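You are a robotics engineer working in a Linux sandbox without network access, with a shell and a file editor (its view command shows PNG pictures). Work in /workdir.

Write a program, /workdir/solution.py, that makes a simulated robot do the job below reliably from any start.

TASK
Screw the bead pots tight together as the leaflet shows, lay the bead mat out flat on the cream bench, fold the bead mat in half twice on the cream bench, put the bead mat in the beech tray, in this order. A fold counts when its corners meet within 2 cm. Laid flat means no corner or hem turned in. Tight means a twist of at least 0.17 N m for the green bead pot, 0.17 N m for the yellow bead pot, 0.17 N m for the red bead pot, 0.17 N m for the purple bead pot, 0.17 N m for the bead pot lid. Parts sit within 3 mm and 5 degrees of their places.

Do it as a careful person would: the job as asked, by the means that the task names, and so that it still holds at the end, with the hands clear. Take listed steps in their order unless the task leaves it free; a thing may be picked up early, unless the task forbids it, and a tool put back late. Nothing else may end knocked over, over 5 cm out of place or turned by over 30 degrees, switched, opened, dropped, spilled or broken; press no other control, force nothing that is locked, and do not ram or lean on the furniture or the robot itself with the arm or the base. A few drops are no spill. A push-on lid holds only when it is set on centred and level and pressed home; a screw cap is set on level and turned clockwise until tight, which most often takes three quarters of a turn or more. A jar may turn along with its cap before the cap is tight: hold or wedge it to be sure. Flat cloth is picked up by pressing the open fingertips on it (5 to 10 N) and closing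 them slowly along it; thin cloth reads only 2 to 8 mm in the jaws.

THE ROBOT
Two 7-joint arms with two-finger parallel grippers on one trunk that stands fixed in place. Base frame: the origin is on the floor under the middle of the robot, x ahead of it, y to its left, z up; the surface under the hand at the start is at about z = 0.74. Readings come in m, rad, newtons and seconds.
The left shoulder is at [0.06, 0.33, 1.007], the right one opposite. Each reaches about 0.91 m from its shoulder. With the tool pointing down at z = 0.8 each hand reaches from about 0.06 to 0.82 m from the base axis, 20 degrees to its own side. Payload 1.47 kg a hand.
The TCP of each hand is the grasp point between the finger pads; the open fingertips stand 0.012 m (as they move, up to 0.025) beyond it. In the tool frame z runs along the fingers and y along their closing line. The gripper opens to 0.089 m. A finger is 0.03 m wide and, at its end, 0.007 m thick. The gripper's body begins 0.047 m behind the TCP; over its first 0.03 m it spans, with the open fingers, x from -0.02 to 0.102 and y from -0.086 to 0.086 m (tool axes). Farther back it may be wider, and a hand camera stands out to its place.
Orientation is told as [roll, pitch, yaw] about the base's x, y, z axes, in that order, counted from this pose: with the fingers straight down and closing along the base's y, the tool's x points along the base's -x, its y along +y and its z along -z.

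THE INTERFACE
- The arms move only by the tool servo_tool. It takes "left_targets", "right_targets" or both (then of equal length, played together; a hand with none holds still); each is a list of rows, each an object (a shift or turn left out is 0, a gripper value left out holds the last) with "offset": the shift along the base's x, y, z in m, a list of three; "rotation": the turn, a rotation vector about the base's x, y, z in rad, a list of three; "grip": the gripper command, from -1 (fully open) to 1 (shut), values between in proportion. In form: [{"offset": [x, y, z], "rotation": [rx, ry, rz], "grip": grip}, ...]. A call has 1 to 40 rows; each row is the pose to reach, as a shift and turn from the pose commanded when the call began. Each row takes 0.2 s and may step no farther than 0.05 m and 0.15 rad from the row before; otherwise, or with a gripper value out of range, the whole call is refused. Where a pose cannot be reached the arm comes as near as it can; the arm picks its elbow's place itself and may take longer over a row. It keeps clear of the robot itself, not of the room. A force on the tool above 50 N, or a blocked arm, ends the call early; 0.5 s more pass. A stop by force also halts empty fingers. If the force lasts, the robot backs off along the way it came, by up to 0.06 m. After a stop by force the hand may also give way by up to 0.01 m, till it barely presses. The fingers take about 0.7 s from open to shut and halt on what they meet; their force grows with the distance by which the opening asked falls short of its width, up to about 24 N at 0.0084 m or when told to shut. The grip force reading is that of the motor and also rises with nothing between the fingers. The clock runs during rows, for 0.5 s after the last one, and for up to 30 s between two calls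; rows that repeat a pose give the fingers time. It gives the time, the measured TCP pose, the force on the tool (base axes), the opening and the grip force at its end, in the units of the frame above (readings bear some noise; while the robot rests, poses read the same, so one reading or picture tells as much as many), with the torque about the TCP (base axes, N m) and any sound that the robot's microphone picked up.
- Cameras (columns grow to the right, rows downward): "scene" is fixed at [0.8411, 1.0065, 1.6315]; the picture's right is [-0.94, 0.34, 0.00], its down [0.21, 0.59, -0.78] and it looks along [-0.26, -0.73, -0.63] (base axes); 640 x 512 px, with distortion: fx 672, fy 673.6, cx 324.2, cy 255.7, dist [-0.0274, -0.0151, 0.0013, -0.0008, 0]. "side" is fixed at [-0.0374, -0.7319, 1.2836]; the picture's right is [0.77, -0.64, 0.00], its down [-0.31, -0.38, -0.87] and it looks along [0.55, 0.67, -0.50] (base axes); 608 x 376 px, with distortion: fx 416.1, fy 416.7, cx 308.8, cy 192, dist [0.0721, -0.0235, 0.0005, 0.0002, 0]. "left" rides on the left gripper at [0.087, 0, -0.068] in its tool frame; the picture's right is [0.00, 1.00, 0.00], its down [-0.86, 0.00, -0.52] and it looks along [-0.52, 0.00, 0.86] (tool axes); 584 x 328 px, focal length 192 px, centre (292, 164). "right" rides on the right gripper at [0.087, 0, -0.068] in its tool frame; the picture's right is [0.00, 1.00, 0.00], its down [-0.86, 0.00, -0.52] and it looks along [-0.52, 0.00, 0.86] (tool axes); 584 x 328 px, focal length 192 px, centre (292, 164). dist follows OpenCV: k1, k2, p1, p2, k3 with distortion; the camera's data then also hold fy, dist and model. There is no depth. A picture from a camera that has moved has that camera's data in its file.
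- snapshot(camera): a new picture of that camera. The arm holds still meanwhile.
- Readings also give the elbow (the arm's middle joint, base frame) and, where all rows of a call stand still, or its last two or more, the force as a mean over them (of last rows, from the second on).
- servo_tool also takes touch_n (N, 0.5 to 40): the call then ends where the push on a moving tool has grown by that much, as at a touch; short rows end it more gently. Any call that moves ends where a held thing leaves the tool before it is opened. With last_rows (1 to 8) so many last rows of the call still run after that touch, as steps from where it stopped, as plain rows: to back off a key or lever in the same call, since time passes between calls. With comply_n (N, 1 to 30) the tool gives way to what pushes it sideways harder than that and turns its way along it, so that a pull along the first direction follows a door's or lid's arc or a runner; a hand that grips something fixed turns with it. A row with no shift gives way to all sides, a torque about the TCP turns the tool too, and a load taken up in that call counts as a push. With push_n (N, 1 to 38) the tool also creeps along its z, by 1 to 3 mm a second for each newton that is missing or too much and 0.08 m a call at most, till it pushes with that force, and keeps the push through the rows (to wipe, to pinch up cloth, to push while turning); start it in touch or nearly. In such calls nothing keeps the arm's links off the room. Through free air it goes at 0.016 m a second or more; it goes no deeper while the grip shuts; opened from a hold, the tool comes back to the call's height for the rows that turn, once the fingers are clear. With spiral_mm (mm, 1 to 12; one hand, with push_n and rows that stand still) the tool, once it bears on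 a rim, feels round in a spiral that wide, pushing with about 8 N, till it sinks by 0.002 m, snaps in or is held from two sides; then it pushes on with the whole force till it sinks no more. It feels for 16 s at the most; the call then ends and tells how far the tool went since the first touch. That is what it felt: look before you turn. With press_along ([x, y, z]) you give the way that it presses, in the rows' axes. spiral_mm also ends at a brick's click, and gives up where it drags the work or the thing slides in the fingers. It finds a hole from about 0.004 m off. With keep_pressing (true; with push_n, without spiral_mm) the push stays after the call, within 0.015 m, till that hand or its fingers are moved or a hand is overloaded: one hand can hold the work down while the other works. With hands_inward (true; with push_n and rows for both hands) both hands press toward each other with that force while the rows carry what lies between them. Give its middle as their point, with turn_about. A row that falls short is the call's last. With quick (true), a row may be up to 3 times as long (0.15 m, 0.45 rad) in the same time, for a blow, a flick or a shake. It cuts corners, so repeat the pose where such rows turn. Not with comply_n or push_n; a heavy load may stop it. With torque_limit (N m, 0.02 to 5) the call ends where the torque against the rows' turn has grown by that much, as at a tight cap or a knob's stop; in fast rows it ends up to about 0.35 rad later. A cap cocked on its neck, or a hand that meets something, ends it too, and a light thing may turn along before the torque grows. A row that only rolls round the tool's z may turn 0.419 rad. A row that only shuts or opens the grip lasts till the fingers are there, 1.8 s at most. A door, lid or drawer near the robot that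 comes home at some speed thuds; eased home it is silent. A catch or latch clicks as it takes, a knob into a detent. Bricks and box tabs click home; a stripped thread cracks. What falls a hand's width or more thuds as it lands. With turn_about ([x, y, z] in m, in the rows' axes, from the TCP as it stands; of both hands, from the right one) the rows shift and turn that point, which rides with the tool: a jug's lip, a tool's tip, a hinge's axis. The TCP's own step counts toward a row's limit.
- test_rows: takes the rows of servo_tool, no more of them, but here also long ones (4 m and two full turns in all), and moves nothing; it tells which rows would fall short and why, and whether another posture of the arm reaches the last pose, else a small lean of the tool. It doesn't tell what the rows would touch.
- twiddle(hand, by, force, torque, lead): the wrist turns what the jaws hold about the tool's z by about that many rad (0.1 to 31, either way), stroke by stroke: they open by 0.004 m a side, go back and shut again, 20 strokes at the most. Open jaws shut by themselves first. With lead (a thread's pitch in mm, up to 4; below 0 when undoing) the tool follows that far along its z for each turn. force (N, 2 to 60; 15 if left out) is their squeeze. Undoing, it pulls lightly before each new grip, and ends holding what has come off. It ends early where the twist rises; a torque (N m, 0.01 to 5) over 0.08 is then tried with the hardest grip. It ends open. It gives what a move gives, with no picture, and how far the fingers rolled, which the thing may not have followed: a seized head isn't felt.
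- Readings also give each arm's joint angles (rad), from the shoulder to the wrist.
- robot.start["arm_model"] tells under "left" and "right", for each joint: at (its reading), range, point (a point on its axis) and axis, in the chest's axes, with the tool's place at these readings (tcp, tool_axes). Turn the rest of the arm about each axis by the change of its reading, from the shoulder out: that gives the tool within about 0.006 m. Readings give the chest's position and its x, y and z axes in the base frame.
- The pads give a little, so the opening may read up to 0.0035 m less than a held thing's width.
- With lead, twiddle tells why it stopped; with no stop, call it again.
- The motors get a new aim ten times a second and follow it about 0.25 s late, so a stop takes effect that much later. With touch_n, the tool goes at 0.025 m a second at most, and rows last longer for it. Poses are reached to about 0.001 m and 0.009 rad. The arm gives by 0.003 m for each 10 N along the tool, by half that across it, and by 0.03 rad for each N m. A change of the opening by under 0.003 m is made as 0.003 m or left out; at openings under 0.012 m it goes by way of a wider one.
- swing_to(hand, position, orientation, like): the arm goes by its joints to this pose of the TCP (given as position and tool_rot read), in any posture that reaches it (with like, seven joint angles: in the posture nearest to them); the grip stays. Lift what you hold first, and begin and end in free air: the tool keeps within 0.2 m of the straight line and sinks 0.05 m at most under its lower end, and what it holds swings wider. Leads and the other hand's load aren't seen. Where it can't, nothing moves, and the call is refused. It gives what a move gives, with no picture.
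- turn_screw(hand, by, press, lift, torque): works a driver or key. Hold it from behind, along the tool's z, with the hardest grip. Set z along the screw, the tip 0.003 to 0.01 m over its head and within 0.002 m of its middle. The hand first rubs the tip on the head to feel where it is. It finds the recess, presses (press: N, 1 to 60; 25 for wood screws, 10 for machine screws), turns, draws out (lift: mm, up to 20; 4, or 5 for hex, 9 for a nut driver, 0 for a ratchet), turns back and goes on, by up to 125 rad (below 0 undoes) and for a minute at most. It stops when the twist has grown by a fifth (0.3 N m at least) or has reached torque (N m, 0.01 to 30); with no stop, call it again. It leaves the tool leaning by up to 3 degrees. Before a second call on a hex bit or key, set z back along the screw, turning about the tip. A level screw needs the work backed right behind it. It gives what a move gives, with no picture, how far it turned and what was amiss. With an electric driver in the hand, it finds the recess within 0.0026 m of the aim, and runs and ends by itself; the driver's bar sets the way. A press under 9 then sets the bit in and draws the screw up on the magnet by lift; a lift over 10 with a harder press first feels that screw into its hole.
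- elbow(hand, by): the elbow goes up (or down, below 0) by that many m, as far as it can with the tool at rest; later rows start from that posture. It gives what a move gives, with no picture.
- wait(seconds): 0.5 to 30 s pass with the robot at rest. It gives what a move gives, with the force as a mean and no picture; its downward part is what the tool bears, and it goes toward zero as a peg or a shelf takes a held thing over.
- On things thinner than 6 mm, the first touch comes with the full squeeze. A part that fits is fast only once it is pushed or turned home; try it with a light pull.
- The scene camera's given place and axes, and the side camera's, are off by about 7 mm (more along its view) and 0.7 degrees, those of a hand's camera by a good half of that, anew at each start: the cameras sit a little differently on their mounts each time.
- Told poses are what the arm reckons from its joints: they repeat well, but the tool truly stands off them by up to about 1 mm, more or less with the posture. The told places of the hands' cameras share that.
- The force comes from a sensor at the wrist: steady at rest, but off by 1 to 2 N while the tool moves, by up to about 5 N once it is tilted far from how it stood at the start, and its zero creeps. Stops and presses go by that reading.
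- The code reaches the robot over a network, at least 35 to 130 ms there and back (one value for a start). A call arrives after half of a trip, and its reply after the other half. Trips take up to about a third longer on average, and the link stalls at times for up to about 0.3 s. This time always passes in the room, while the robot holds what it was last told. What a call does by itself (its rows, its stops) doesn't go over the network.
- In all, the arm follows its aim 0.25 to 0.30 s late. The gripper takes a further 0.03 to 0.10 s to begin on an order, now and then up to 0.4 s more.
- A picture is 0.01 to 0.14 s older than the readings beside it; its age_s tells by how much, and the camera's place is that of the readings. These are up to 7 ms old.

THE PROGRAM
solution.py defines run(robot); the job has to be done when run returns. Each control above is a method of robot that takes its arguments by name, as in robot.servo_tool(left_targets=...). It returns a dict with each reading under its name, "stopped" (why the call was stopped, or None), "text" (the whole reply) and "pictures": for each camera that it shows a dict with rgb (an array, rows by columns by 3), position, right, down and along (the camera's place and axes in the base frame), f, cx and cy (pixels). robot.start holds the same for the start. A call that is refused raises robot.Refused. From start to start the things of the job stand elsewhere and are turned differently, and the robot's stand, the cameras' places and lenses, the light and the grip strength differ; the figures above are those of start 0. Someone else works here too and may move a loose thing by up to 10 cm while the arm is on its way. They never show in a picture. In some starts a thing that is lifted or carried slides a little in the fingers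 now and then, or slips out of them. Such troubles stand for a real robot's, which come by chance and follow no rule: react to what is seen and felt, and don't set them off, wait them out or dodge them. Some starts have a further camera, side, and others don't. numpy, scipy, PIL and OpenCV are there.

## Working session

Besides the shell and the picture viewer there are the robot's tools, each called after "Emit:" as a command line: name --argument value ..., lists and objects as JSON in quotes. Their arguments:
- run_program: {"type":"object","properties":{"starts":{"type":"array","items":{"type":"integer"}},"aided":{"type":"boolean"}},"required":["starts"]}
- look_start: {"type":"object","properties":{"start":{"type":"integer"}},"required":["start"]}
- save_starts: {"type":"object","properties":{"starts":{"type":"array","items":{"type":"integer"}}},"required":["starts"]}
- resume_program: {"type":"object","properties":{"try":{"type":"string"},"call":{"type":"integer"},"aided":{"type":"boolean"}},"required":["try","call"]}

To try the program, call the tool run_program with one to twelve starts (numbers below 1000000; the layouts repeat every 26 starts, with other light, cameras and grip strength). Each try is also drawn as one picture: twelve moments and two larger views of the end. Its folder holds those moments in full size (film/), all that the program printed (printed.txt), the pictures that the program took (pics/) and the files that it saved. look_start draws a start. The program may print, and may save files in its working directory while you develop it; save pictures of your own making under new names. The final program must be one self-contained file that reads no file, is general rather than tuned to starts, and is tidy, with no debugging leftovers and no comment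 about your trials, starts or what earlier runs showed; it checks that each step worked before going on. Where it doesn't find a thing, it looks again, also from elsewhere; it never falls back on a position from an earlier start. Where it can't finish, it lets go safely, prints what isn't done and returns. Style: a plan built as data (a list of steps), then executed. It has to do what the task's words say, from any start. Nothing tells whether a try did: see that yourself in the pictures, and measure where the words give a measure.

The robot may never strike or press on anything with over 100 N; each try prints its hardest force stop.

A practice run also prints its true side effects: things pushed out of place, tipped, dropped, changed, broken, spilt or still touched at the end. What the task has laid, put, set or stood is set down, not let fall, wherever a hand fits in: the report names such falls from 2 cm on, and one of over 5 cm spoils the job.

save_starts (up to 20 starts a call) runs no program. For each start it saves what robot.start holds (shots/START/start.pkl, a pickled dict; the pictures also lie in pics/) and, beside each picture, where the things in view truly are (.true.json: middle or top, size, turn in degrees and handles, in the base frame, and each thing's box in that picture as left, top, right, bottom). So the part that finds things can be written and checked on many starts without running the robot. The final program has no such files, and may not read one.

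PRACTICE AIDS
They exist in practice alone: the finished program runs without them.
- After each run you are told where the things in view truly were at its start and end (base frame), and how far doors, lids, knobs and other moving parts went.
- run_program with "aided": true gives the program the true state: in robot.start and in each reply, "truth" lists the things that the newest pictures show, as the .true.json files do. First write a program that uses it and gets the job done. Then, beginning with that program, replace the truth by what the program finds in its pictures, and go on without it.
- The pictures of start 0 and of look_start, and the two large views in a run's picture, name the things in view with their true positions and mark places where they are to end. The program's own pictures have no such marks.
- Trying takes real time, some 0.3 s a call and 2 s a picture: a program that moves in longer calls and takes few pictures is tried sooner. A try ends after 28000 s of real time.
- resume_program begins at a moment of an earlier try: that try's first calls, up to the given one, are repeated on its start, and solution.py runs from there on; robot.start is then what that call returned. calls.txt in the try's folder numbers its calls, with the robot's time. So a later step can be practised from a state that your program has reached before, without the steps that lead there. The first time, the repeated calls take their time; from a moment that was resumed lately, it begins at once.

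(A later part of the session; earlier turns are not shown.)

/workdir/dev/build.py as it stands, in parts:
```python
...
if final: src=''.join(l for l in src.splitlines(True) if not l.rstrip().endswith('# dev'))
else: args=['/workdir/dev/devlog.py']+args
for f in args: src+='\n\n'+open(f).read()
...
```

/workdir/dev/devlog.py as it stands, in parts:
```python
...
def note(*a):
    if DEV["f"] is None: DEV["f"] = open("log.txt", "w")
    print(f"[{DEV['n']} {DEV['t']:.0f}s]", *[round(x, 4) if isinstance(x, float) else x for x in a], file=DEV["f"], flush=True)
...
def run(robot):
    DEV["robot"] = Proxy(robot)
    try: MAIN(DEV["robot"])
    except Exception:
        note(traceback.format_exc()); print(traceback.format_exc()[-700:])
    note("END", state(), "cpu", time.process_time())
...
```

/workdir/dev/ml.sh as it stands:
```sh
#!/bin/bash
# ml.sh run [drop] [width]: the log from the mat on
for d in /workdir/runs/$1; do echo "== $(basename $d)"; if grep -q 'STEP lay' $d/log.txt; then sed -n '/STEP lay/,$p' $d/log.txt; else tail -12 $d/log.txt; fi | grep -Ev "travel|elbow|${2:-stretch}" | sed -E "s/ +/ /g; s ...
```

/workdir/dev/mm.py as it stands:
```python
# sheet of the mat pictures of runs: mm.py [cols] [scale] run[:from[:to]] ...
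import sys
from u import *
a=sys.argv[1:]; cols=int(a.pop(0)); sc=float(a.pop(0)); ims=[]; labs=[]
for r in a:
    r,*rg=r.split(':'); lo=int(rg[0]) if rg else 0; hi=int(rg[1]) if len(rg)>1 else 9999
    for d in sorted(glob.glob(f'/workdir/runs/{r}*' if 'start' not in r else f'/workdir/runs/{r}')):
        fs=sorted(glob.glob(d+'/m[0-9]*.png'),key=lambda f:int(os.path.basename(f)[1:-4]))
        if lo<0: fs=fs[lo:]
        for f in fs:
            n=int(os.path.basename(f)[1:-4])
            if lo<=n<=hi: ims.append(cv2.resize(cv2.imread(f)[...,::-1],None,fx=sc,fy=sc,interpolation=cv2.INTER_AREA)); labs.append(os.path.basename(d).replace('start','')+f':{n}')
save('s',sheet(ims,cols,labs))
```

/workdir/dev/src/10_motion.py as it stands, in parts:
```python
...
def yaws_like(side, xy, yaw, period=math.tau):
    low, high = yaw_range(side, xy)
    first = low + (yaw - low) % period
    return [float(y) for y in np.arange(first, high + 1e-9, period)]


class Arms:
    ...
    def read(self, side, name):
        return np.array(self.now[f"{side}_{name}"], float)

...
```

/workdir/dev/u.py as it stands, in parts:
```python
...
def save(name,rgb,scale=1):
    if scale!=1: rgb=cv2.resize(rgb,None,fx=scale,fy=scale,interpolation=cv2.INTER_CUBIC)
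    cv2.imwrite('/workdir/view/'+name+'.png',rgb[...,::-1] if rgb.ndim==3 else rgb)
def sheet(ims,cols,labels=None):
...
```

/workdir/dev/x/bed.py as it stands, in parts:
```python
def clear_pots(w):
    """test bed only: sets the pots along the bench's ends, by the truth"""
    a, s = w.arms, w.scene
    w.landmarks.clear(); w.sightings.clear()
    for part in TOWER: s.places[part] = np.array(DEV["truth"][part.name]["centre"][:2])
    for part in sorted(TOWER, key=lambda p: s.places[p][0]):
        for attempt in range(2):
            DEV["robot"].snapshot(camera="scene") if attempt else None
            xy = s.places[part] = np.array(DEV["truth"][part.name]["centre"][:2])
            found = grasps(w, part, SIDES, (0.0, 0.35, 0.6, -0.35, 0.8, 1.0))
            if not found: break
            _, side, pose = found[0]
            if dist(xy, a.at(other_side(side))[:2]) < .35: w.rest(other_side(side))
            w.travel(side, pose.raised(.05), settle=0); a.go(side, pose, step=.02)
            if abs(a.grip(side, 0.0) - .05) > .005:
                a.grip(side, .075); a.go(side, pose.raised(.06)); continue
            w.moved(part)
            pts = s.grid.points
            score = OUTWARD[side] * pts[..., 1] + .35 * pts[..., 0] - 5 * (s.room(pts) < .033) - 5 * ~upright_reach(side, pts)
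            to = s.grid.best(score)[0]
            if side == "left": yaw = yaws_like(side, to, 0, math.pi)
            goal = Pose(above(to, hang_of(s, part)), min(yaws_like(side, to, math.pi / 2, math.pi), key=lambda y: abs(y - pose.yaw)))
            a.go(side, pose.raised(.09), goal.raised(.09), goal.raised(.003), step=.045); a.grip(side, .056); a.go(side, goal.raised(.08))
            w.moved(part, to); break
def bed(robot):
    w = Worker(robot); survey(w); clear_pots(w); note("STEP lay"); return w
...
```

Emit:
run_program --starts '[4,7,12,15,19,22,1,25]' --aided true

```text
start 4: the program ran to its end; ended at 546 s after 275 calls; force stops 0; side effects: none; picture: runs/039_start4/film.png
truly, at the start (base frame, m): blue bead pot middle [0.572, 0.007, 0.756], turned 175.0 degrees; green bead pot middle [0.719, -0.16, 0.756], turned -52.0 degrees; yellow bead pot middle [0.727, -0.063, 0.756], turned -70.0 degrees; red bead pot middle [0.604, 0.11, 0.756], turned 15.0 degrees; purple bead pot middle [0.552, -0.066, 0.756], turned 10.0 degrees; bead pot lid middle [0.767, 0.317, 0.747], turned 141.0 degrees; bead mat middle [0.5, 0.252, 0.756], its own corners [[0.497, 0.38, 0.765], [0.536, 0.26, 0.755], [0.409, 0.133, 0.781], [0.587, 0.322, 0.741]], 34% lying open; cream bench top [0.687, -0.04, 0.74], turned -90.0 degrees; beech tray top [0.586, -0.394, 0.745], turned -72.0 degrees; beech tray middle [0.586, -0.394, 0.752], turned -72.0 degrees
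truly, at the end (base frame, m): blue bead pot middle [0.713, 0.006, 0.756], turned 176.0 degrees; green bead pot middle [0.749, -0.172, 0.756], turned -30.0 degrees; yellow bead pot middle [0.76, -0.06, 0.756], turned -74.0 degrees; red bead pot middle [0.735, 0.1, 0.756], turned 3.0 degrees; purple bead pot middle [0.71, -0.066, 0.756], turned 28.0 degrees; bead pot lid middle [0.767, 0.317, 0.747], turned 141.0 degrees; bead mat middle [0.637, -0.002, 0.744], its own corners [[0.554, 0.19, 0.741], [0.53, -0.166, 0.741], [0.664, -0.184, 0.741], [0.668, 0.157, 0.748]], 65% lying open; cream bench top [0.687, -0.04, 0.74], turned -90.0 degrees; beech tray top [0.586, -0.394, 0.745], turned -72.0 degrees; bead pot leaflet middle [0.881, -0.04, 0.873], turned -90.0 degrees; beech tray middle [0.586, -0.394, 0.752], turned -72.0 degrees
Traceback (most recent call last):
  File "solution.py", line 1966, in run
    try: MAIN(DEV["robot"])
         ~~~~^^^^^^^^^^^^^^
  File "solution.py", line 2067, in MAIN
    note("STEP", step.words); step.action(w, *step.arguments)
                              ~~~~~~~~~~~^^^^^^^^^^^^^^^^^^^^
  File "solution.py", line 1834, in lay_flat
    raise Trouble("the bead mat would not lie flat")
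<run_path>.Trouble: the bead mat would not lie flat

start 7: the program ran to its end; ended at 906 s after 462 calls; force stops 3, the hardest at 50 N; side effects: none; picture: runs/039_start7/film.png
truly, at the start (base frame, m): blue bead pot middle [0.53, -0.156, 0.756], turned -96.0 degrees; green bead pot middle [0.562, -0.325, 0.756], turned -161.0 degrees; yellow bead pot middle [0.413, -0.141, 0.756], turned -90.0 degrees; red bead pot middle [0.503, 0.036, 0.756], turned 82.0 degrees; purple bead pot middle [0.409, -0.246, 0.756], turned -166.0 degrees; bead pot lid middle [0.516, 0.122, 0.747], turned 47.0 degrees; bead mat middle [0.337, 0.106, 0.757], its own corners [[0.37, 0.243, 0.743], [0.377, 0.114, 0.741], [0.332, 0.056, 0.763], [0.417, 0.148, 0.741]], 30% lying open; cream bench top [0.537, -0.19, 0.74], turned -90.0 degrees; beech tray top [0.437, -0.53, 0.745], turned -95.0 degrees; bead pot leaflet middle [0.728, -0.174, 0.873], turned -89.0 degrees
truly, at the end (base frame, m): blue bead pot middle [0.593, -0.144, 0.756], turned -49.0 degrees; green bead pot middle [0.562, -0.325, 0.756], turned -162.0 degrees; yellow bead pot middle [0.609, -0.097, 0.756], turned -43.0 degrees; red bead pot middle [0.587, 0.038, 0.756], turned 88.0 degrees; purple bead pot middle [0.417, -0.24, 0.756], turned -160.0 degrees; bead pot lid middle [0.606, 0.143, 0.747], turned 49.0 degrees; bead mat middle [0.491, 0.007, 0.743], its own corners [[0.504, -0.161, 0.745], [0.502, 0.185, 0.745], [0.38, 0.173, 0.741], [0.397, -0.174, 0.741]], 71% lying open; cream bench top [0.537, -0.19, 0.74], turned -90.0 degrees; beech tray top [0.437, -0.53, 0.745], turned -95.0 degrees; bead pot leaflet middle [0.731, -0.173, 0.873], turned -90.0 degrees; beech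 tray middle [0.437, -0.53, 0.752], turned -95.0 degrees
Traceback (most recent call last):
  File "solution.py", line 1966, in run
    try: MAIN(DEV["robot"])
         ~~~~^^^^^^^^^^^^^^
  File "solution.py", line 2067, in MAIN
    note("STEP", step.words); step.action(w, *step.arguments)
                              ~~~~~~~~~~~^^^^^^^^^^^^^^^^^^^^
  File "solution.py", line 1834, in lay_flat
    raise Trouble("the bead mat would not lie flat")
<run_path>.Trouble: the bead mat would not lie flat

start 12: the program ran to its end; ended at 1036 s after 497 calls; force stops 0; side effects: none; picture: runs/039_start12/film.png
truly, at the start (base frame, m): blue bead pot middle [0.65, 0.034, 0.756], turned 87.0 degrees; green bead pot middle [0.614, -0.092, 0.756], turned -127.0 degrees; yellow bead pot middle [0.699, 0.273, 0.756], turned -32.0 degrees; red bead pot middle [0.618, 0.114, 0.756], turned -32.0 degrees; purple bead pot middle [0.725, 0.039, 0.756], turned -106.0 degrees; bead pot lid middle [0.855, 0.272, 0.747], turned -128.0 degrees; bead mat middle [0.482, 0.24, 0.757], its own corners [[0.438, 0.358, 0.755], [0.514, 0.264, 0.749], [0.418, 0.111, 0.78], [0.562, 0.306, 0.741]], 31% lying open; cream bench top [0.687, -0.04, 0.74], turned -90.0 degrees; beech tray top [0.659, -0.433, 0.745], turned -76.0 degrees
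truly, at the end (base frame, m): blue bead pot middle [0.71, 0.034, 0.756], turned 85.0 degrees; green bead pot middle [0.738, -0.077, 0.756], turned -86.0 degrees; yellow bead pot middle [0.758, 0.255, 0.756], turned -28.0 degrees; red bead pot middle [0.737, 0.089, 0.756], turned -63.0 degrees; purple bead pot middle [0.759, 0.041, 0.756], turned -99.0 degrees; bead pot lid middle [0.855, 0.272, 0.747], turned -127.0 degrees; bead mat middle [0.625, 0.001, 0.744], its own corners [[0.637, 0.172, 0.743], [0.653, -0.165, 0.755], [0.52, -0.176, 0.741], [0.577, 0.115, 0.741]], 67% lying open; cream bench top [0.687, -0.04, 0.74], turned -90.0 degrees; beech tray top [0.659, -0.433, 0.745], turned -76.0 degrees; bead pot leaflet middle [0.88, -0.042, 0.873], turned -90.0 degrees; beech tray middle [0.659, -0.433, 0.752], turned -76.0 degrees
Traceback (most recent call last):
  File "solution.py", line 1966, in run
    try: MAIN(DEV["robot"])
         ~~~~^^^^^^^^^^^^^^
  File "solution.py", line 2067, in MAIN
    note("STEP", step.words); step.action(w, *step.arguments)
                              ~~~~~~~~~~~^^^^^^^^^^^^^^^^^^^^
  File "solution.py", line 1834, in lay_flat
    raise Trouble("the bead mat would not lie flat")
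<run_path>.Trouble: the bead mat would not lie flat

start 15: the program ran to its end; ended at 459 s after 247 calls; force stops 1, the hardest at 69 N; side effects: none; picture: runs/039_start15/film.png
truly, at the start (base frame, m): blue bead pot middle [0.542, -0.026, 0.756], turned -179.0 degrees; green bead pot middle [0.636, -0.107, 0.756], turned -73.0 degrees; yellow bead pot middle [0.798, 0.121, 0.756], turned -145.0 degrees; red bead pot middle [0.654, -0.207, 0.756], turned 9.0 degrees; purple bead pot middle [0.486, -0.163, 0.756], turned 8.0 degrees; bead pot lid middle [0.634, 0.022, 0.747], turned 30.0 degrees; bead mat middle [0.401, 0.074, 0.757], its own corners [[0.448, 0.207, 0.742], [0.446, 0.084, 0.751], [0.407, 0.013, 0.773], [0.441, 0.109, 0.794]], 26% lying open; cream bench top [0.637, -0.19, 0.74], turned -90.0 degrees; beech tray top [0.596, -0.551, 0.745], turned -111.0 degrees
truly, at the end (base frame, m): blue bead pot middle [0.674, -0.025, 0.756], turned -171.0 degrees; green bead pot middle [0.683, -0.1, 0.756], turned -52.0 degrees; yellow bead pot middle [0.795, 0.12, 0.756], turned -146.0 degrees; red bead pot middle [0.675, -0.253, 0.756], turned 7.0 degrees; purple bead pot middle [0.699, -0.164, 0.756], turned 4.0 degrees; bead pot lid middle [0.673, 0.025, 0.747], turned 36.0 degrees; bead mat middle [0.574, -0.079, 0.743], its own corners [[0.622, 0.116, 0.741], [0.612, -0.235, 0.748], [0.487, -0.272, 0.741], [0.435, 0.077, 0.741]], 79% lying open; cream bench top [0.637, -0.19, 0.74], turned -90.0 degrees; beech tray top [0.596, -0.551, 0.745], turned -111.0 degrees; bead pot leaflet middle [0.825, -0.169, 0.873], turned -89.0 degrees; beech tray middle [0.596, -0.551, 0.752], turned -111.0 degrees
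Traceback (most recent call last):
  File "solution.py", line 1966, in run
    try: MAIN(DEV["robot"])
         ~~~~^^^^^^^^^^^^^^
  File "solution.py", line 2067, in MAIN
    note("STEP", step.words); step.action(w, *step.arguments)
                              ~~~~~~~~~~~^^^^^^^^^^^^^^^^^^^^
  File "solution.py", line 1834, in lay_flat
    raise Trouble("the bead mat would not lie flat")
<run_path>.Trouble: the bead mat would not lie flat

start 19: the program ran to its end; ended at 816 s after 421 calls; force stops 1, the hardest at 60 N; side effects: none; picture: runs/039_start19/film.png
truly, at the start (base frame, m): blue bead pot middle [0.461, -0.171, 0.756], turned 96.0 degrees; green bead pot middle [0.57, -0.153, 0.756], turned 47.0 degrees; yellow bead pot middle [0.586, 0.099, 0.756], turned 69.0 degrees; red bead pot middle [0.616, 0.021, 0.756], turned -76.0 degrees; purple bead pot middle [0.506, -0.058, 0.756], turned 168.0 degrees; bead pot lid middle [0.756, 0.263, 0.747], turned -169.0 degrees; bead mat middle [0.471, 0.231, 0.756], its own corners [[0.511, 0.368, 0.742], [0.507, 0.243, 0.75], [0.47, 0.18, 0.767], [0.555, 0.252, 0.741]], 30% lying open; cream bench top [0.587, -0.04, 0.74], turned -90.0 degrees; beech tray top [0.456, -0.407, 0.745], turned -104.0 degrees; beech tray middle [0.456, -0.407, 0.752], turned -104.0 degrees; bead pot leaflet middle [0.781, -0.04, 0.873], turned -90.0 degrees
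truly, at the end (base frame, m): blue bead pot middle [0.638, -0.17, 0.756], turned 102.0 degrees; green bead pot middle [0.651, -0.117, 0.756], turned 91.0 degrees; yellow bead pot middle [0.638, 0.07, 0.756], turned 44.0 degrees; red bead pot middle [0.62, 0.019, 0.756], turned -81.0 degrees; purple bead pot middle [0.624, -0.052, 0.756], turned -167.0 degrees; bead pot lid middle [0.755, 0.262, 0.747], turned -169.0 degrees; bead mat middle [0.54, 0.022, 0.747], its own corners [[0.563, -0.155, 0.742], [0.419, 0.146, 0.744], [0.53, 0.186, 0.757], [0.473, -0.087, 0.742]], 49% lying open; cream bench top [0.587, -0.04, 0.74], turned -90.0 degrees; beech tray top [0.456, -0.407, 0.745], turned -104.0 degrees; bead pot leaflet middle [0.781, -0.04, 0.873], turned -90.0 degrees; beech tray middle [0.456, -0.407, 0.752], turned -104.0 degrees
Traceback (most recent call last):
  File "solution.py", line 1966, in run
    try: MAIN(DEV["robot"])
         ~~~~^^^^^^^^^^^^^^
  File "solution.py", line 2067, in MAIN
    note("STEP", step.words); step.action(w, *step.arguments)
                              ~~~~~~~~~~~^^^^^^^^^^^^^^^^^^^^
  File "solution.py", line 1834, in lay_flat
    raise Trouble("the bead mat would not lie flat")
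<run_path>.Trouble: the bead mat would not lie flat

start 22: the program ran to its end; ended at 810 s after 424 calls; force stops 0; side effects: none; picture: runs/039_start22/film.png
truly, at the start (base frame, m): blue bead pot middle [0.556, -0.064, 0.756], turned 85.0 degrees; green bead pot middle [0.535, -0.203, 0.756], turned 103.0 degrees; yellow bead pot middle [0.604, 0.233, 0.756], turned -150.0 degrees; red bead pot middle [0.469, -0.09, 0.756], turned 167.0 degrees; purple bead pot middle [0.525, 0.021, 0.756], turned -99.0 degrees; bead pot lid middle [0.536, 0.145, 0.747], turned -20.0 degrees; bead mat middle [0.373, 0.22, 0.755], its own corners [[0.402, 0.361, 0.742], [0.403, 0.237, 0.742], [0.378, 0.174, 0.778], [0.469, 0.24, 0.741]], 31% lying open; cream bench top [0.537, -0.09, 0.74], turned -90.0 degrees; beech tray top [0.418, -0.386, 0.745], turned -90.0 degrees; bead pot leaflet middle [0.73, -0.076, 0.873], turned -90.0 degrees; beech tray middle [0.418, -0.386, 0.752], turned -90.0 degrees
truly, at the end (base frame, m): blue bead pot middle [0.577, -0.059, 0.756], turned 94.0 degrees; green bead pot middle [0.571, -0.222, 0.756], turned 91.0 degrees; yellow bead pot middle [0.603, 0.234, 0.756], turned -150.0 degrees; red bead pot middle [0.591, -0.153, 0.756], turned -176.0 degrees; purple bead pot middle [0.572, 0.023, 0.756], turned -100.0 degrees; bead pot lid middle [0.591, 0.179, 0.747], turned -22.0 degrees; bead mat middle [0.46, 0.013, 0.743], its own corners [[0.355, 0.19, 0.741], [0.357, -0.162, 0.741], [0.495, -0.164, 0.75], [0.494, 0.179, 0.743]], 75% lying open; cream bench top [0.537, -0.09, 0.74], turned -90.0 degrees; beech tray top [0.418, -0.386, 0.745], turned -90.0 degrees; bead pot leaflet middle [0.73,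 -0.076, 0.873], turned -90.0 degrees; beech tray middle [0.418, -0.386, 0.752], turned -90.0 degrees
Traceback (most recent call last):
  File "solution.py", line 1966, in run
    try: MAIN(DEV["robot"])
         ~~~~^^^^^^^^^^^^^^
  File "solution.py", line 2067, in MAIN
    note("STEP", step.words); step.action(w, *step.arguments)
                              ~~~~~~~~~~~^^^^^^^^^^^^^^^^^^^^
  File "solution.py", line 1834, in lay_flat
    raise Trouble("the bead mat would not lie flat")
<run_path>.Trouble: the bead mat would not lie flat

start 1: the program ran to its end; ended at 569 s after 305 calls; force stops 0; side effects: none; picture: runs/039_start1/film.png
truly, at the start (base frame, m): blue bead pot middle [0.68, 0.045, 0.756], turned 33.0 degrees; green bead pot middle [0.55, -0.114, 0.756], turned 75.0 degrees; yellow bead pot middle [0.698, -0.042, 0.756], turned 26.0 degrees; red bead pot middle [0.708, -0.189, 0.756], turned -26.0 degrees; purple bead pot middle [0.742, -0.351, 0.756], turned -1.0 degrees; bead pot lid middle [0.685, 0.227, 0.747], turned 114.0 degrees; bead mat middle [0.5, 0.12, 0.758], its own corners [[0.559, 0.247, 0.741], [0.541, 0.131, 0.741], [0.497, 0.084, 0.777], [0.529, 0.149, 0.784]], 28% lying open; cream bench top [0.687, -0.14, 0.74], turned -90.0 degrees; beech tray top [0.556, -0.384, 0.745], turned -85.0 degrees; beech tray middle [0.556, -0.384, 0.752], turned -85.0 degrees
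truly, at the end (base frame, m): blue bead pot middle [0.718, 0.045, 0.756], turned 25.0 degrees; green bead pot middle [0.733, -0.085, 0.756], turned 139.0 degrees; yellow bead pot middle [0.72, -0.037, 0.756], turned 32.0 degrees; red bead pot middle [0.735, -0.195, 0.756], turned -26.0 degrees; purple bead pot middle [0.742, -0.351, 0.756], turned -1.0 degrees; bead pot lid middle [0.683, 0.235, 0.747], turned 116.0 degrees; bead mat middle [0.609, 0.005, 0.743], its own corners [[0.528, 0.204, 0.741], [0.471, -0.145, 0.746], [0.639, -0.186, 0.755], [0.654, 0.151, 0.745]], 77% lying open; cream bench top [0.687, -0.14, 0.74], turned -90.0 degrees; beech tray top [0.556, -0.384, 0.745], turned -85.0 degrees; beech tray middle [0.556, -0.384, 0.752], turned -85.0 degrees; bead pot leaflet middle [0.881, -0.14, 0.873], turned -90.0 degrees
Traceback (most recent call last):
  File "solution.py", line 1966, in run
    try: MAIN(DEV["robot"])
         ~~~~^^^^^^^^^^^^^^
  File "solution.py", line 2067, in MAIN
    note("STEP", step.words); step.action(w, *step.arguments)
                              ~~~~~~~~~~~^^^^^^^^^^^^^^^^^^^^
  File "solution.py", line 1834, in lay_flat
    raise Trouble("the bead mat would not lie flat")
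<run_path>.Trouble: the bead mat would not lie flat

start 25: the program ran to its end; ended at 787 s after 462 calls; force stops 0; side effects: none; picture: runs/039_start25/film.png
truly, at the start (base frame, m): blue bead pot middle [0.416, -0.099, 0.756], turned -55.0 degrees; green bead pot middle [0.575, -0.136, 0.756], turned -139.0 degrees; yellow bead pot middle [0.595, 0.097, 0.756], turned -75.0 degrees; red bead pot middle [0.497, -0.035, 0.756], turned 76.0 degrees; purple bead pot middle [0.571, -0.228, 0.756], turned -40.0 degrees; bead pot lid middle [0.577, 0.188, 0.747], turned 52.0 degrees; bead mat middle [0.386, 0.121, 0.758], its own corners [[0.367, 0.241, 0.749], [0.424, 0.151, 0.741], [0.396, 0.066, 0.78], [0.485, 0.148, 0.741]], 26% lying open; cream bench top [0.587, -0.09, 0.74], turned -90.0 degrees; beech tray top [0.446, -0.437, 0.745], turned -97.0 degrees; bead pot leaflet middle [0.763, -0.165, 0.873], turned -88.0 degrees; beech tray middle [0.446, -0.437, 0.752], turned -97.0 degrees
truly, at the end (base frame, m): blue bead pot middle [0.632, -0.08, 0.756], turned -7.0 degrees; green bead pot middle [0.642, -0.131, 0.756], turned -137.0 degrees; yellow bead pot middle [0.632, 0.088, 0.756], turned -88.0 degrees; red bead pot middle [0.626, -0.03, 0.756], turned 83.0 degrees; purple bead pot middle [0.576, -0.239, 0.756], turned -54.0 degrees; bead pot lid middle [0.639, 0.206, 0.747], turned 44.0 degrees; bead mat middle [0.532, -0.001, 0.743], its own corners [[0.567, 0.172, 0.745], [0.569, -0.173, 0.743], [0.419, -0.172, 0.741], [0.436, 0.178, 0.741]], 73% lying open; cream bench top [0.587, -0.09, 0.74], turned -90.0 degrees; beech tray top [0.446, -0.437, 0.745], turned -97.0 degrees; bead pot leaflet middle [0.764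, -0.165, 0.873], turned -88.0 degrees; beech tray middle [0.446, -0.437, 0.752], turned -97.0 degrees
Traceback (most recent call last):
  File "solution.py", line 1966, in run
    try: MAIN(DEV["robot"])
         ~~~~^^^^^^^^^^^^^^
  File "solution.py", line 2067, in MAIN
    note("STEP", step.words); step.action(w, *step.arguments)
                              ~~~~~~~~~~~^^^^^^^^^^^^^^^^^^^^
  File "solution.py", line 1834, in lay_flat
    raise Trouble("the bead mat would not lie flat")
<run_path>.Trouble: the bead mat would not lie flat
```

```bash
cd /workdir/dev; sed -n '/survey bead pot lid/,/STEP lay/p' ../runs/039_start22/log.txt | grep -v "travel end" | cut -c1-140 | head -8; ./ml.sh 039_start22 'flat|STEP' 125 | head -32; rm -f ../view/s.png; python3 mm.py 8 0.5 039_start22:0:330 039_start25:0:330 039_start1:0:330
```

```text
[11 11s] survey bead pot lid [0.532 0.143] 0.8496 ('err', [-4.0, -2.0])
[11 11s] travel left [([0.3, 0.46, 0.97], 0.9)]
[12 18s]    elbow left [-0.1242  0.4551  1.205 ] [ 0.442 -0.97  -0.709  2.587 -0.574  1.428 -2.15 ]
[13 19s]   ! elbow None ['left hand out of reach, approached as far as the arm can: row 1']
[13 19s]    elbow left [-0.0899  0.2971  1.2619] [-0.276 -0.716 -0.178  2.628 -0.127  1.229 -2.608]
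[13 19s] travel right [([0.469, -0.09, 0.821], np.float64(-2.0))]
[19 26s] travel right [([0.41, -0.159, 0.821], np.float64(-2.0))]
[25 38s] travel right [([0.525, 0.021, 0.821], np.float64(-1.6))]
== 039_start22
55 FOLD2 (0.04,16)
60 mat area 0.299 True open 0.31 top 46 [124,118,138,77,192,66] [[402,361,2],[403,237,2],[378,174,38],[469,240,1]]
66 pinched {left: (0.0028,0.0363)}
68 hung open 0.16 top 433 [296,99,206,91,296,102] [[376,-147,433],[376,-145,137],[417,-225,150],[377,-185,231]]
70 laid open 0.45 top 39 [250,172,213,135,376,38] [[375,373,29],[374,125,1],[342,-1,39],[382,162,3]]
73 mat area 0.467 True open 0.44 top 39 [250,172,213,135,376,38] [[375,373,29],[374,125,1],[342,-1,39],[382,162,3]]
73 kite 0.3599 1.5104
77 pinched {right: (0.0099,0.035)}
82 span 0.3536 [-0.1,0.1,-0.1,0.5] 4
83 hung open 0.16 top 267 [329,321,232,249,375,129] [[188,190,258],[176,-64,50],[187,-185,267],[191,63,64]]
85 laid open 0.51 top 37 [321,286,210,226,377,124] [[514,190,30],[324,-67,1],[512,-187,37],[358,52,3]]
91 mat area 0.53 False open 0.54 top 33 [317,304,208,242,403,119] [[513,191,30],[322,-60,1],[511,-211,6],[360,53,3]]
94 notch {left: 0.051,right: 0.308}
98 pinched {right: (0.0021,0.0341)}
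102 span 0.2649 [-0.0,0.6,4.7] 3
103 hung open 0.24 top 284 [285,273,211,204,362,307] [[181,142,284],[169,-140,244],[290,-137,80],[188,116,75]]
105 laid open 0.5 top 30 [291,255,155,98,332,262] [[522,143,30],[509,-146,1],[414,-170,1],[382,83,4]]
113 mat area 0.538 True open 0.51 top 35 [325,257,154,100,342,286] [[509,154,35],[515,-169,1],[415,-173,1],[377,81,5]]
113 hem 1.2251
118 pinched {left: (0.0039,0.0351),right: (0.0028,0.0355)}
129 span 0.2929 [0.4,0.4,0.6,0.7,0.9] 10
130 hung open 0.23 top 276 [296,298,201,196,313,169] [[160,144,271],[252,-69,88],[212,-164,255],[162,74,83]]
132 laid open 0.46 top 27 [237,334,138,173,313,190] [[499,144,17],[404,-73,2],[551,-164,2],[365,113,2]]
140 mat area 0.494 True open 0.48 top 30 [254,338,132,171,351,188] [[482,168,24],[403,-72,2],[536,-179,11],[364,112,2]]
145 pinched {left: (0.0039,0.0336)}
146 ! servo_tool None [left hand out of reach,approached as far as the arm can: row 19 (row 19: the arm is stretched; short b
147 hung open 0.13 top 430 [210,282,137,190,370,140] [[492,-84,69],[578,-160,245],[522,-177,426],[485,-196,147]]
149 laid open 0.31 top 48 [103,199,131,132,231,118] [[508,113,13],[510,214,32],[519,344,14],[399,186,4]]
152 mat area 0.315 True open 0.31 top 48 [103,199,131,132,232,118] [[508,113,13],[510,214,31],[519,345,14],[399,186,4]]
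152 kite 0.2545 1.605
157 pinched {right: (0.0032,0.0328)}
```

View /workdir/view/s.png

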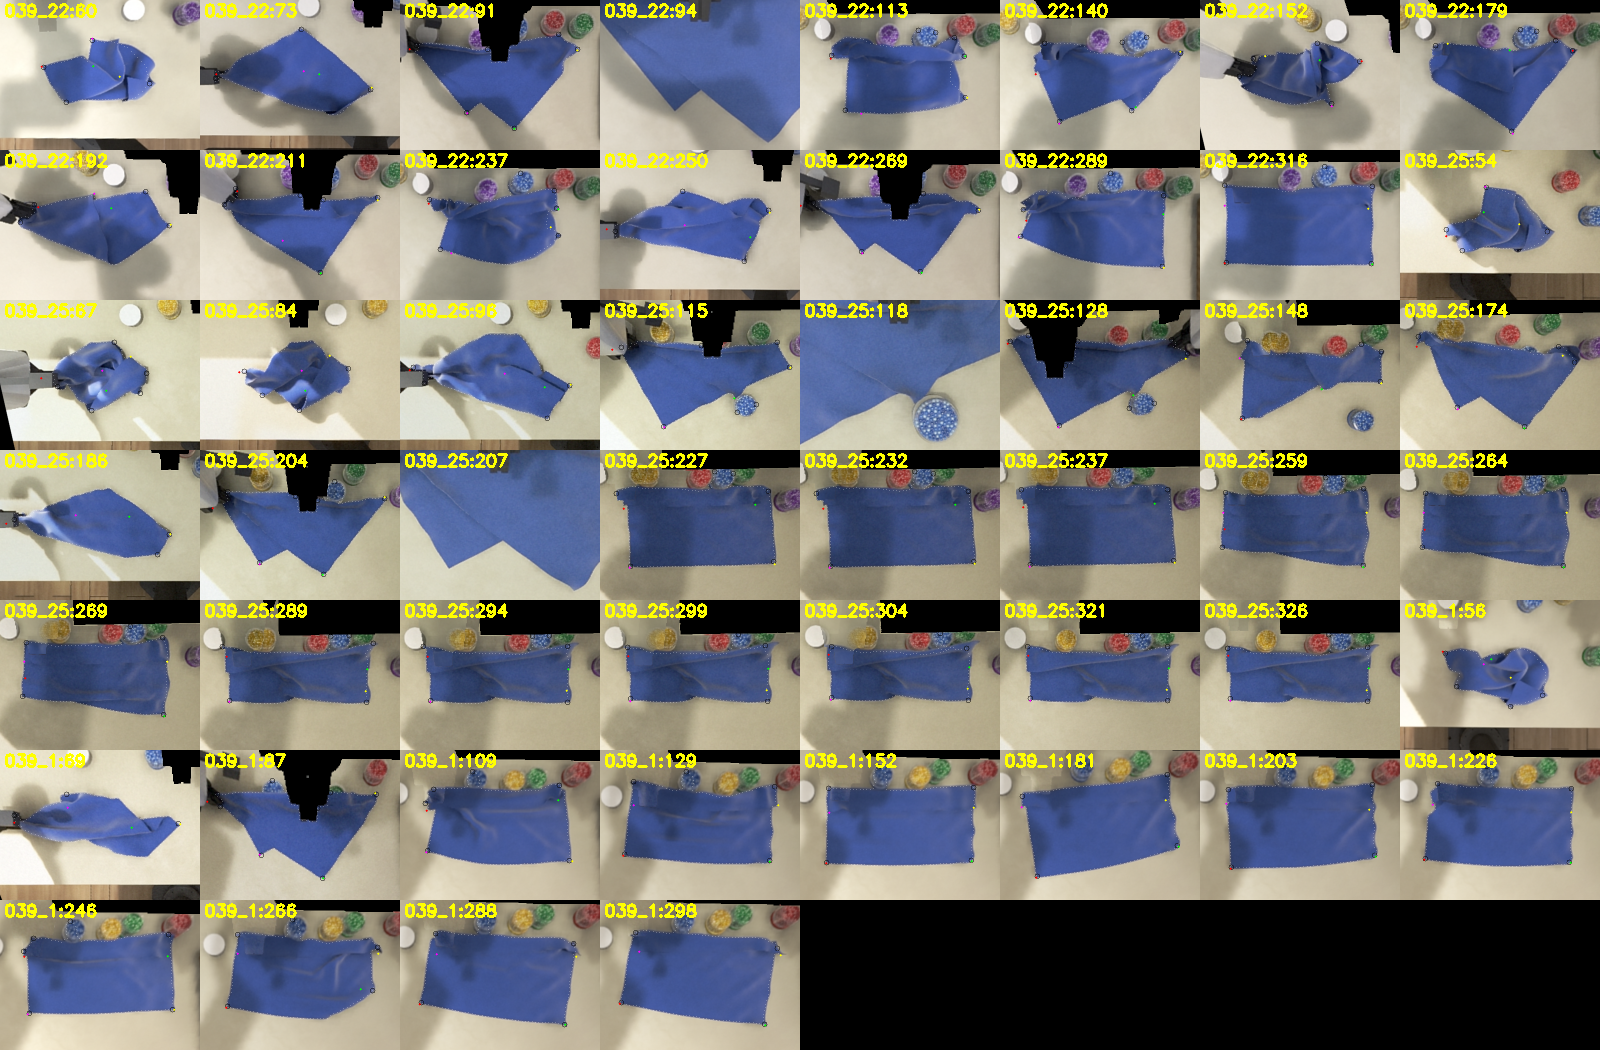

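```bash
cd /workdir/dev; python3 - <<'E'
import re
s=open('x/bed.py').read()
s=s.replace('''            if side == "left": yaw = yaws_like(side, to, 0, math.pi)\n''','''            pose = replace(pose, width=None)\n''')
open('x/bed.py','w').write(s)
s=open('devlog.py').read()
s=s.replace("note(traceback.format_exc()); print(traceback.format_exc()[-700:])","note(traceback.format_exc()[-400:]); print(traceback.format_exc().splitlines()[-1])")
open('devlog.py','w').write(s)
E
for d in ../runs/039*; do echo $(basename $d | cut -c10-) $(grep -E "kite|notch|\] span|setback" $d/log.txt | sed -E "s/^\[[0-9]+ [0-9]+s\] //; s/kite 0\.([0-9]{3})[0-9]* .*/| K\1/; s/span 0\.([0-9]{3}).*/s\1/; s/notch \{'left': ([0-9.]+), 'right': ([0-9.]+)\}/N\1:\2/; s/setback.*/SB/" | head -16); done
python3 - <<'E'
import glob,os,re,cv2,numpy as np
from u import *
ims=[];labs=[]
for f in sorted(glob.glob('/workdir/runs/039*/n*.npz')):
    d=os.path.dirname(f); n=int(os.path.basename(f)[1:-4]); L=[l for l in open(d+'/log.txt') if l.startswith(f'[{n} ') and 'notch' in l][0]
    ims.append(cv2.resize(cv2.imread(f'{d}/m{n:03d}.png')[...,::-1],None,fx=.7,fy=.7,interpolation=cv2.INTER_AREA)); labs.append(d[-2:]+' '+' '.join(re.findall(r': ([0-9.]+)',L)))
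save('s',sheet(ims,5,labs))
E
```

```text
1 | K365 s358 s288 span 0.25 [0.3, 0.7, 3.1] 3 s271 s291 s274 s275 s255 s257 s259
12 | K344 s347 s293 | K383 s356 s290 s258 | K373 s357 SB s290 | K368 s361 SB | K367 s360
15 | K379 s353 N0.063:0.086 s286 s259 s290 s282
19 | K374 s357 N0.094:0.223 s290 s261 s259 SB | K334 s319 SB s291 | K314 s358 s294 s283 s279
22 | K359 s353 N0.051:0.308 s264 s292 | K254 s297 | K328 s332 s271 | K356 span 0.36 [0.7, 0.5, 0.8, 1.8, 3.2] 5 s262 s292 s285 s270
25 | K204 SB | K334 s337 N1.009:0.079 s291 s291 | K359 s352 N0.089:0.338 s259 s266 s251 SB s295 s264
4 | K318 s322 s246 s255 s275 s268 s288 s270 s272
7 | K385 s358 s272 s293 | K282 s357 SB | K349 s353 s243 | K608 s561 SB | K377 s360 SB
```

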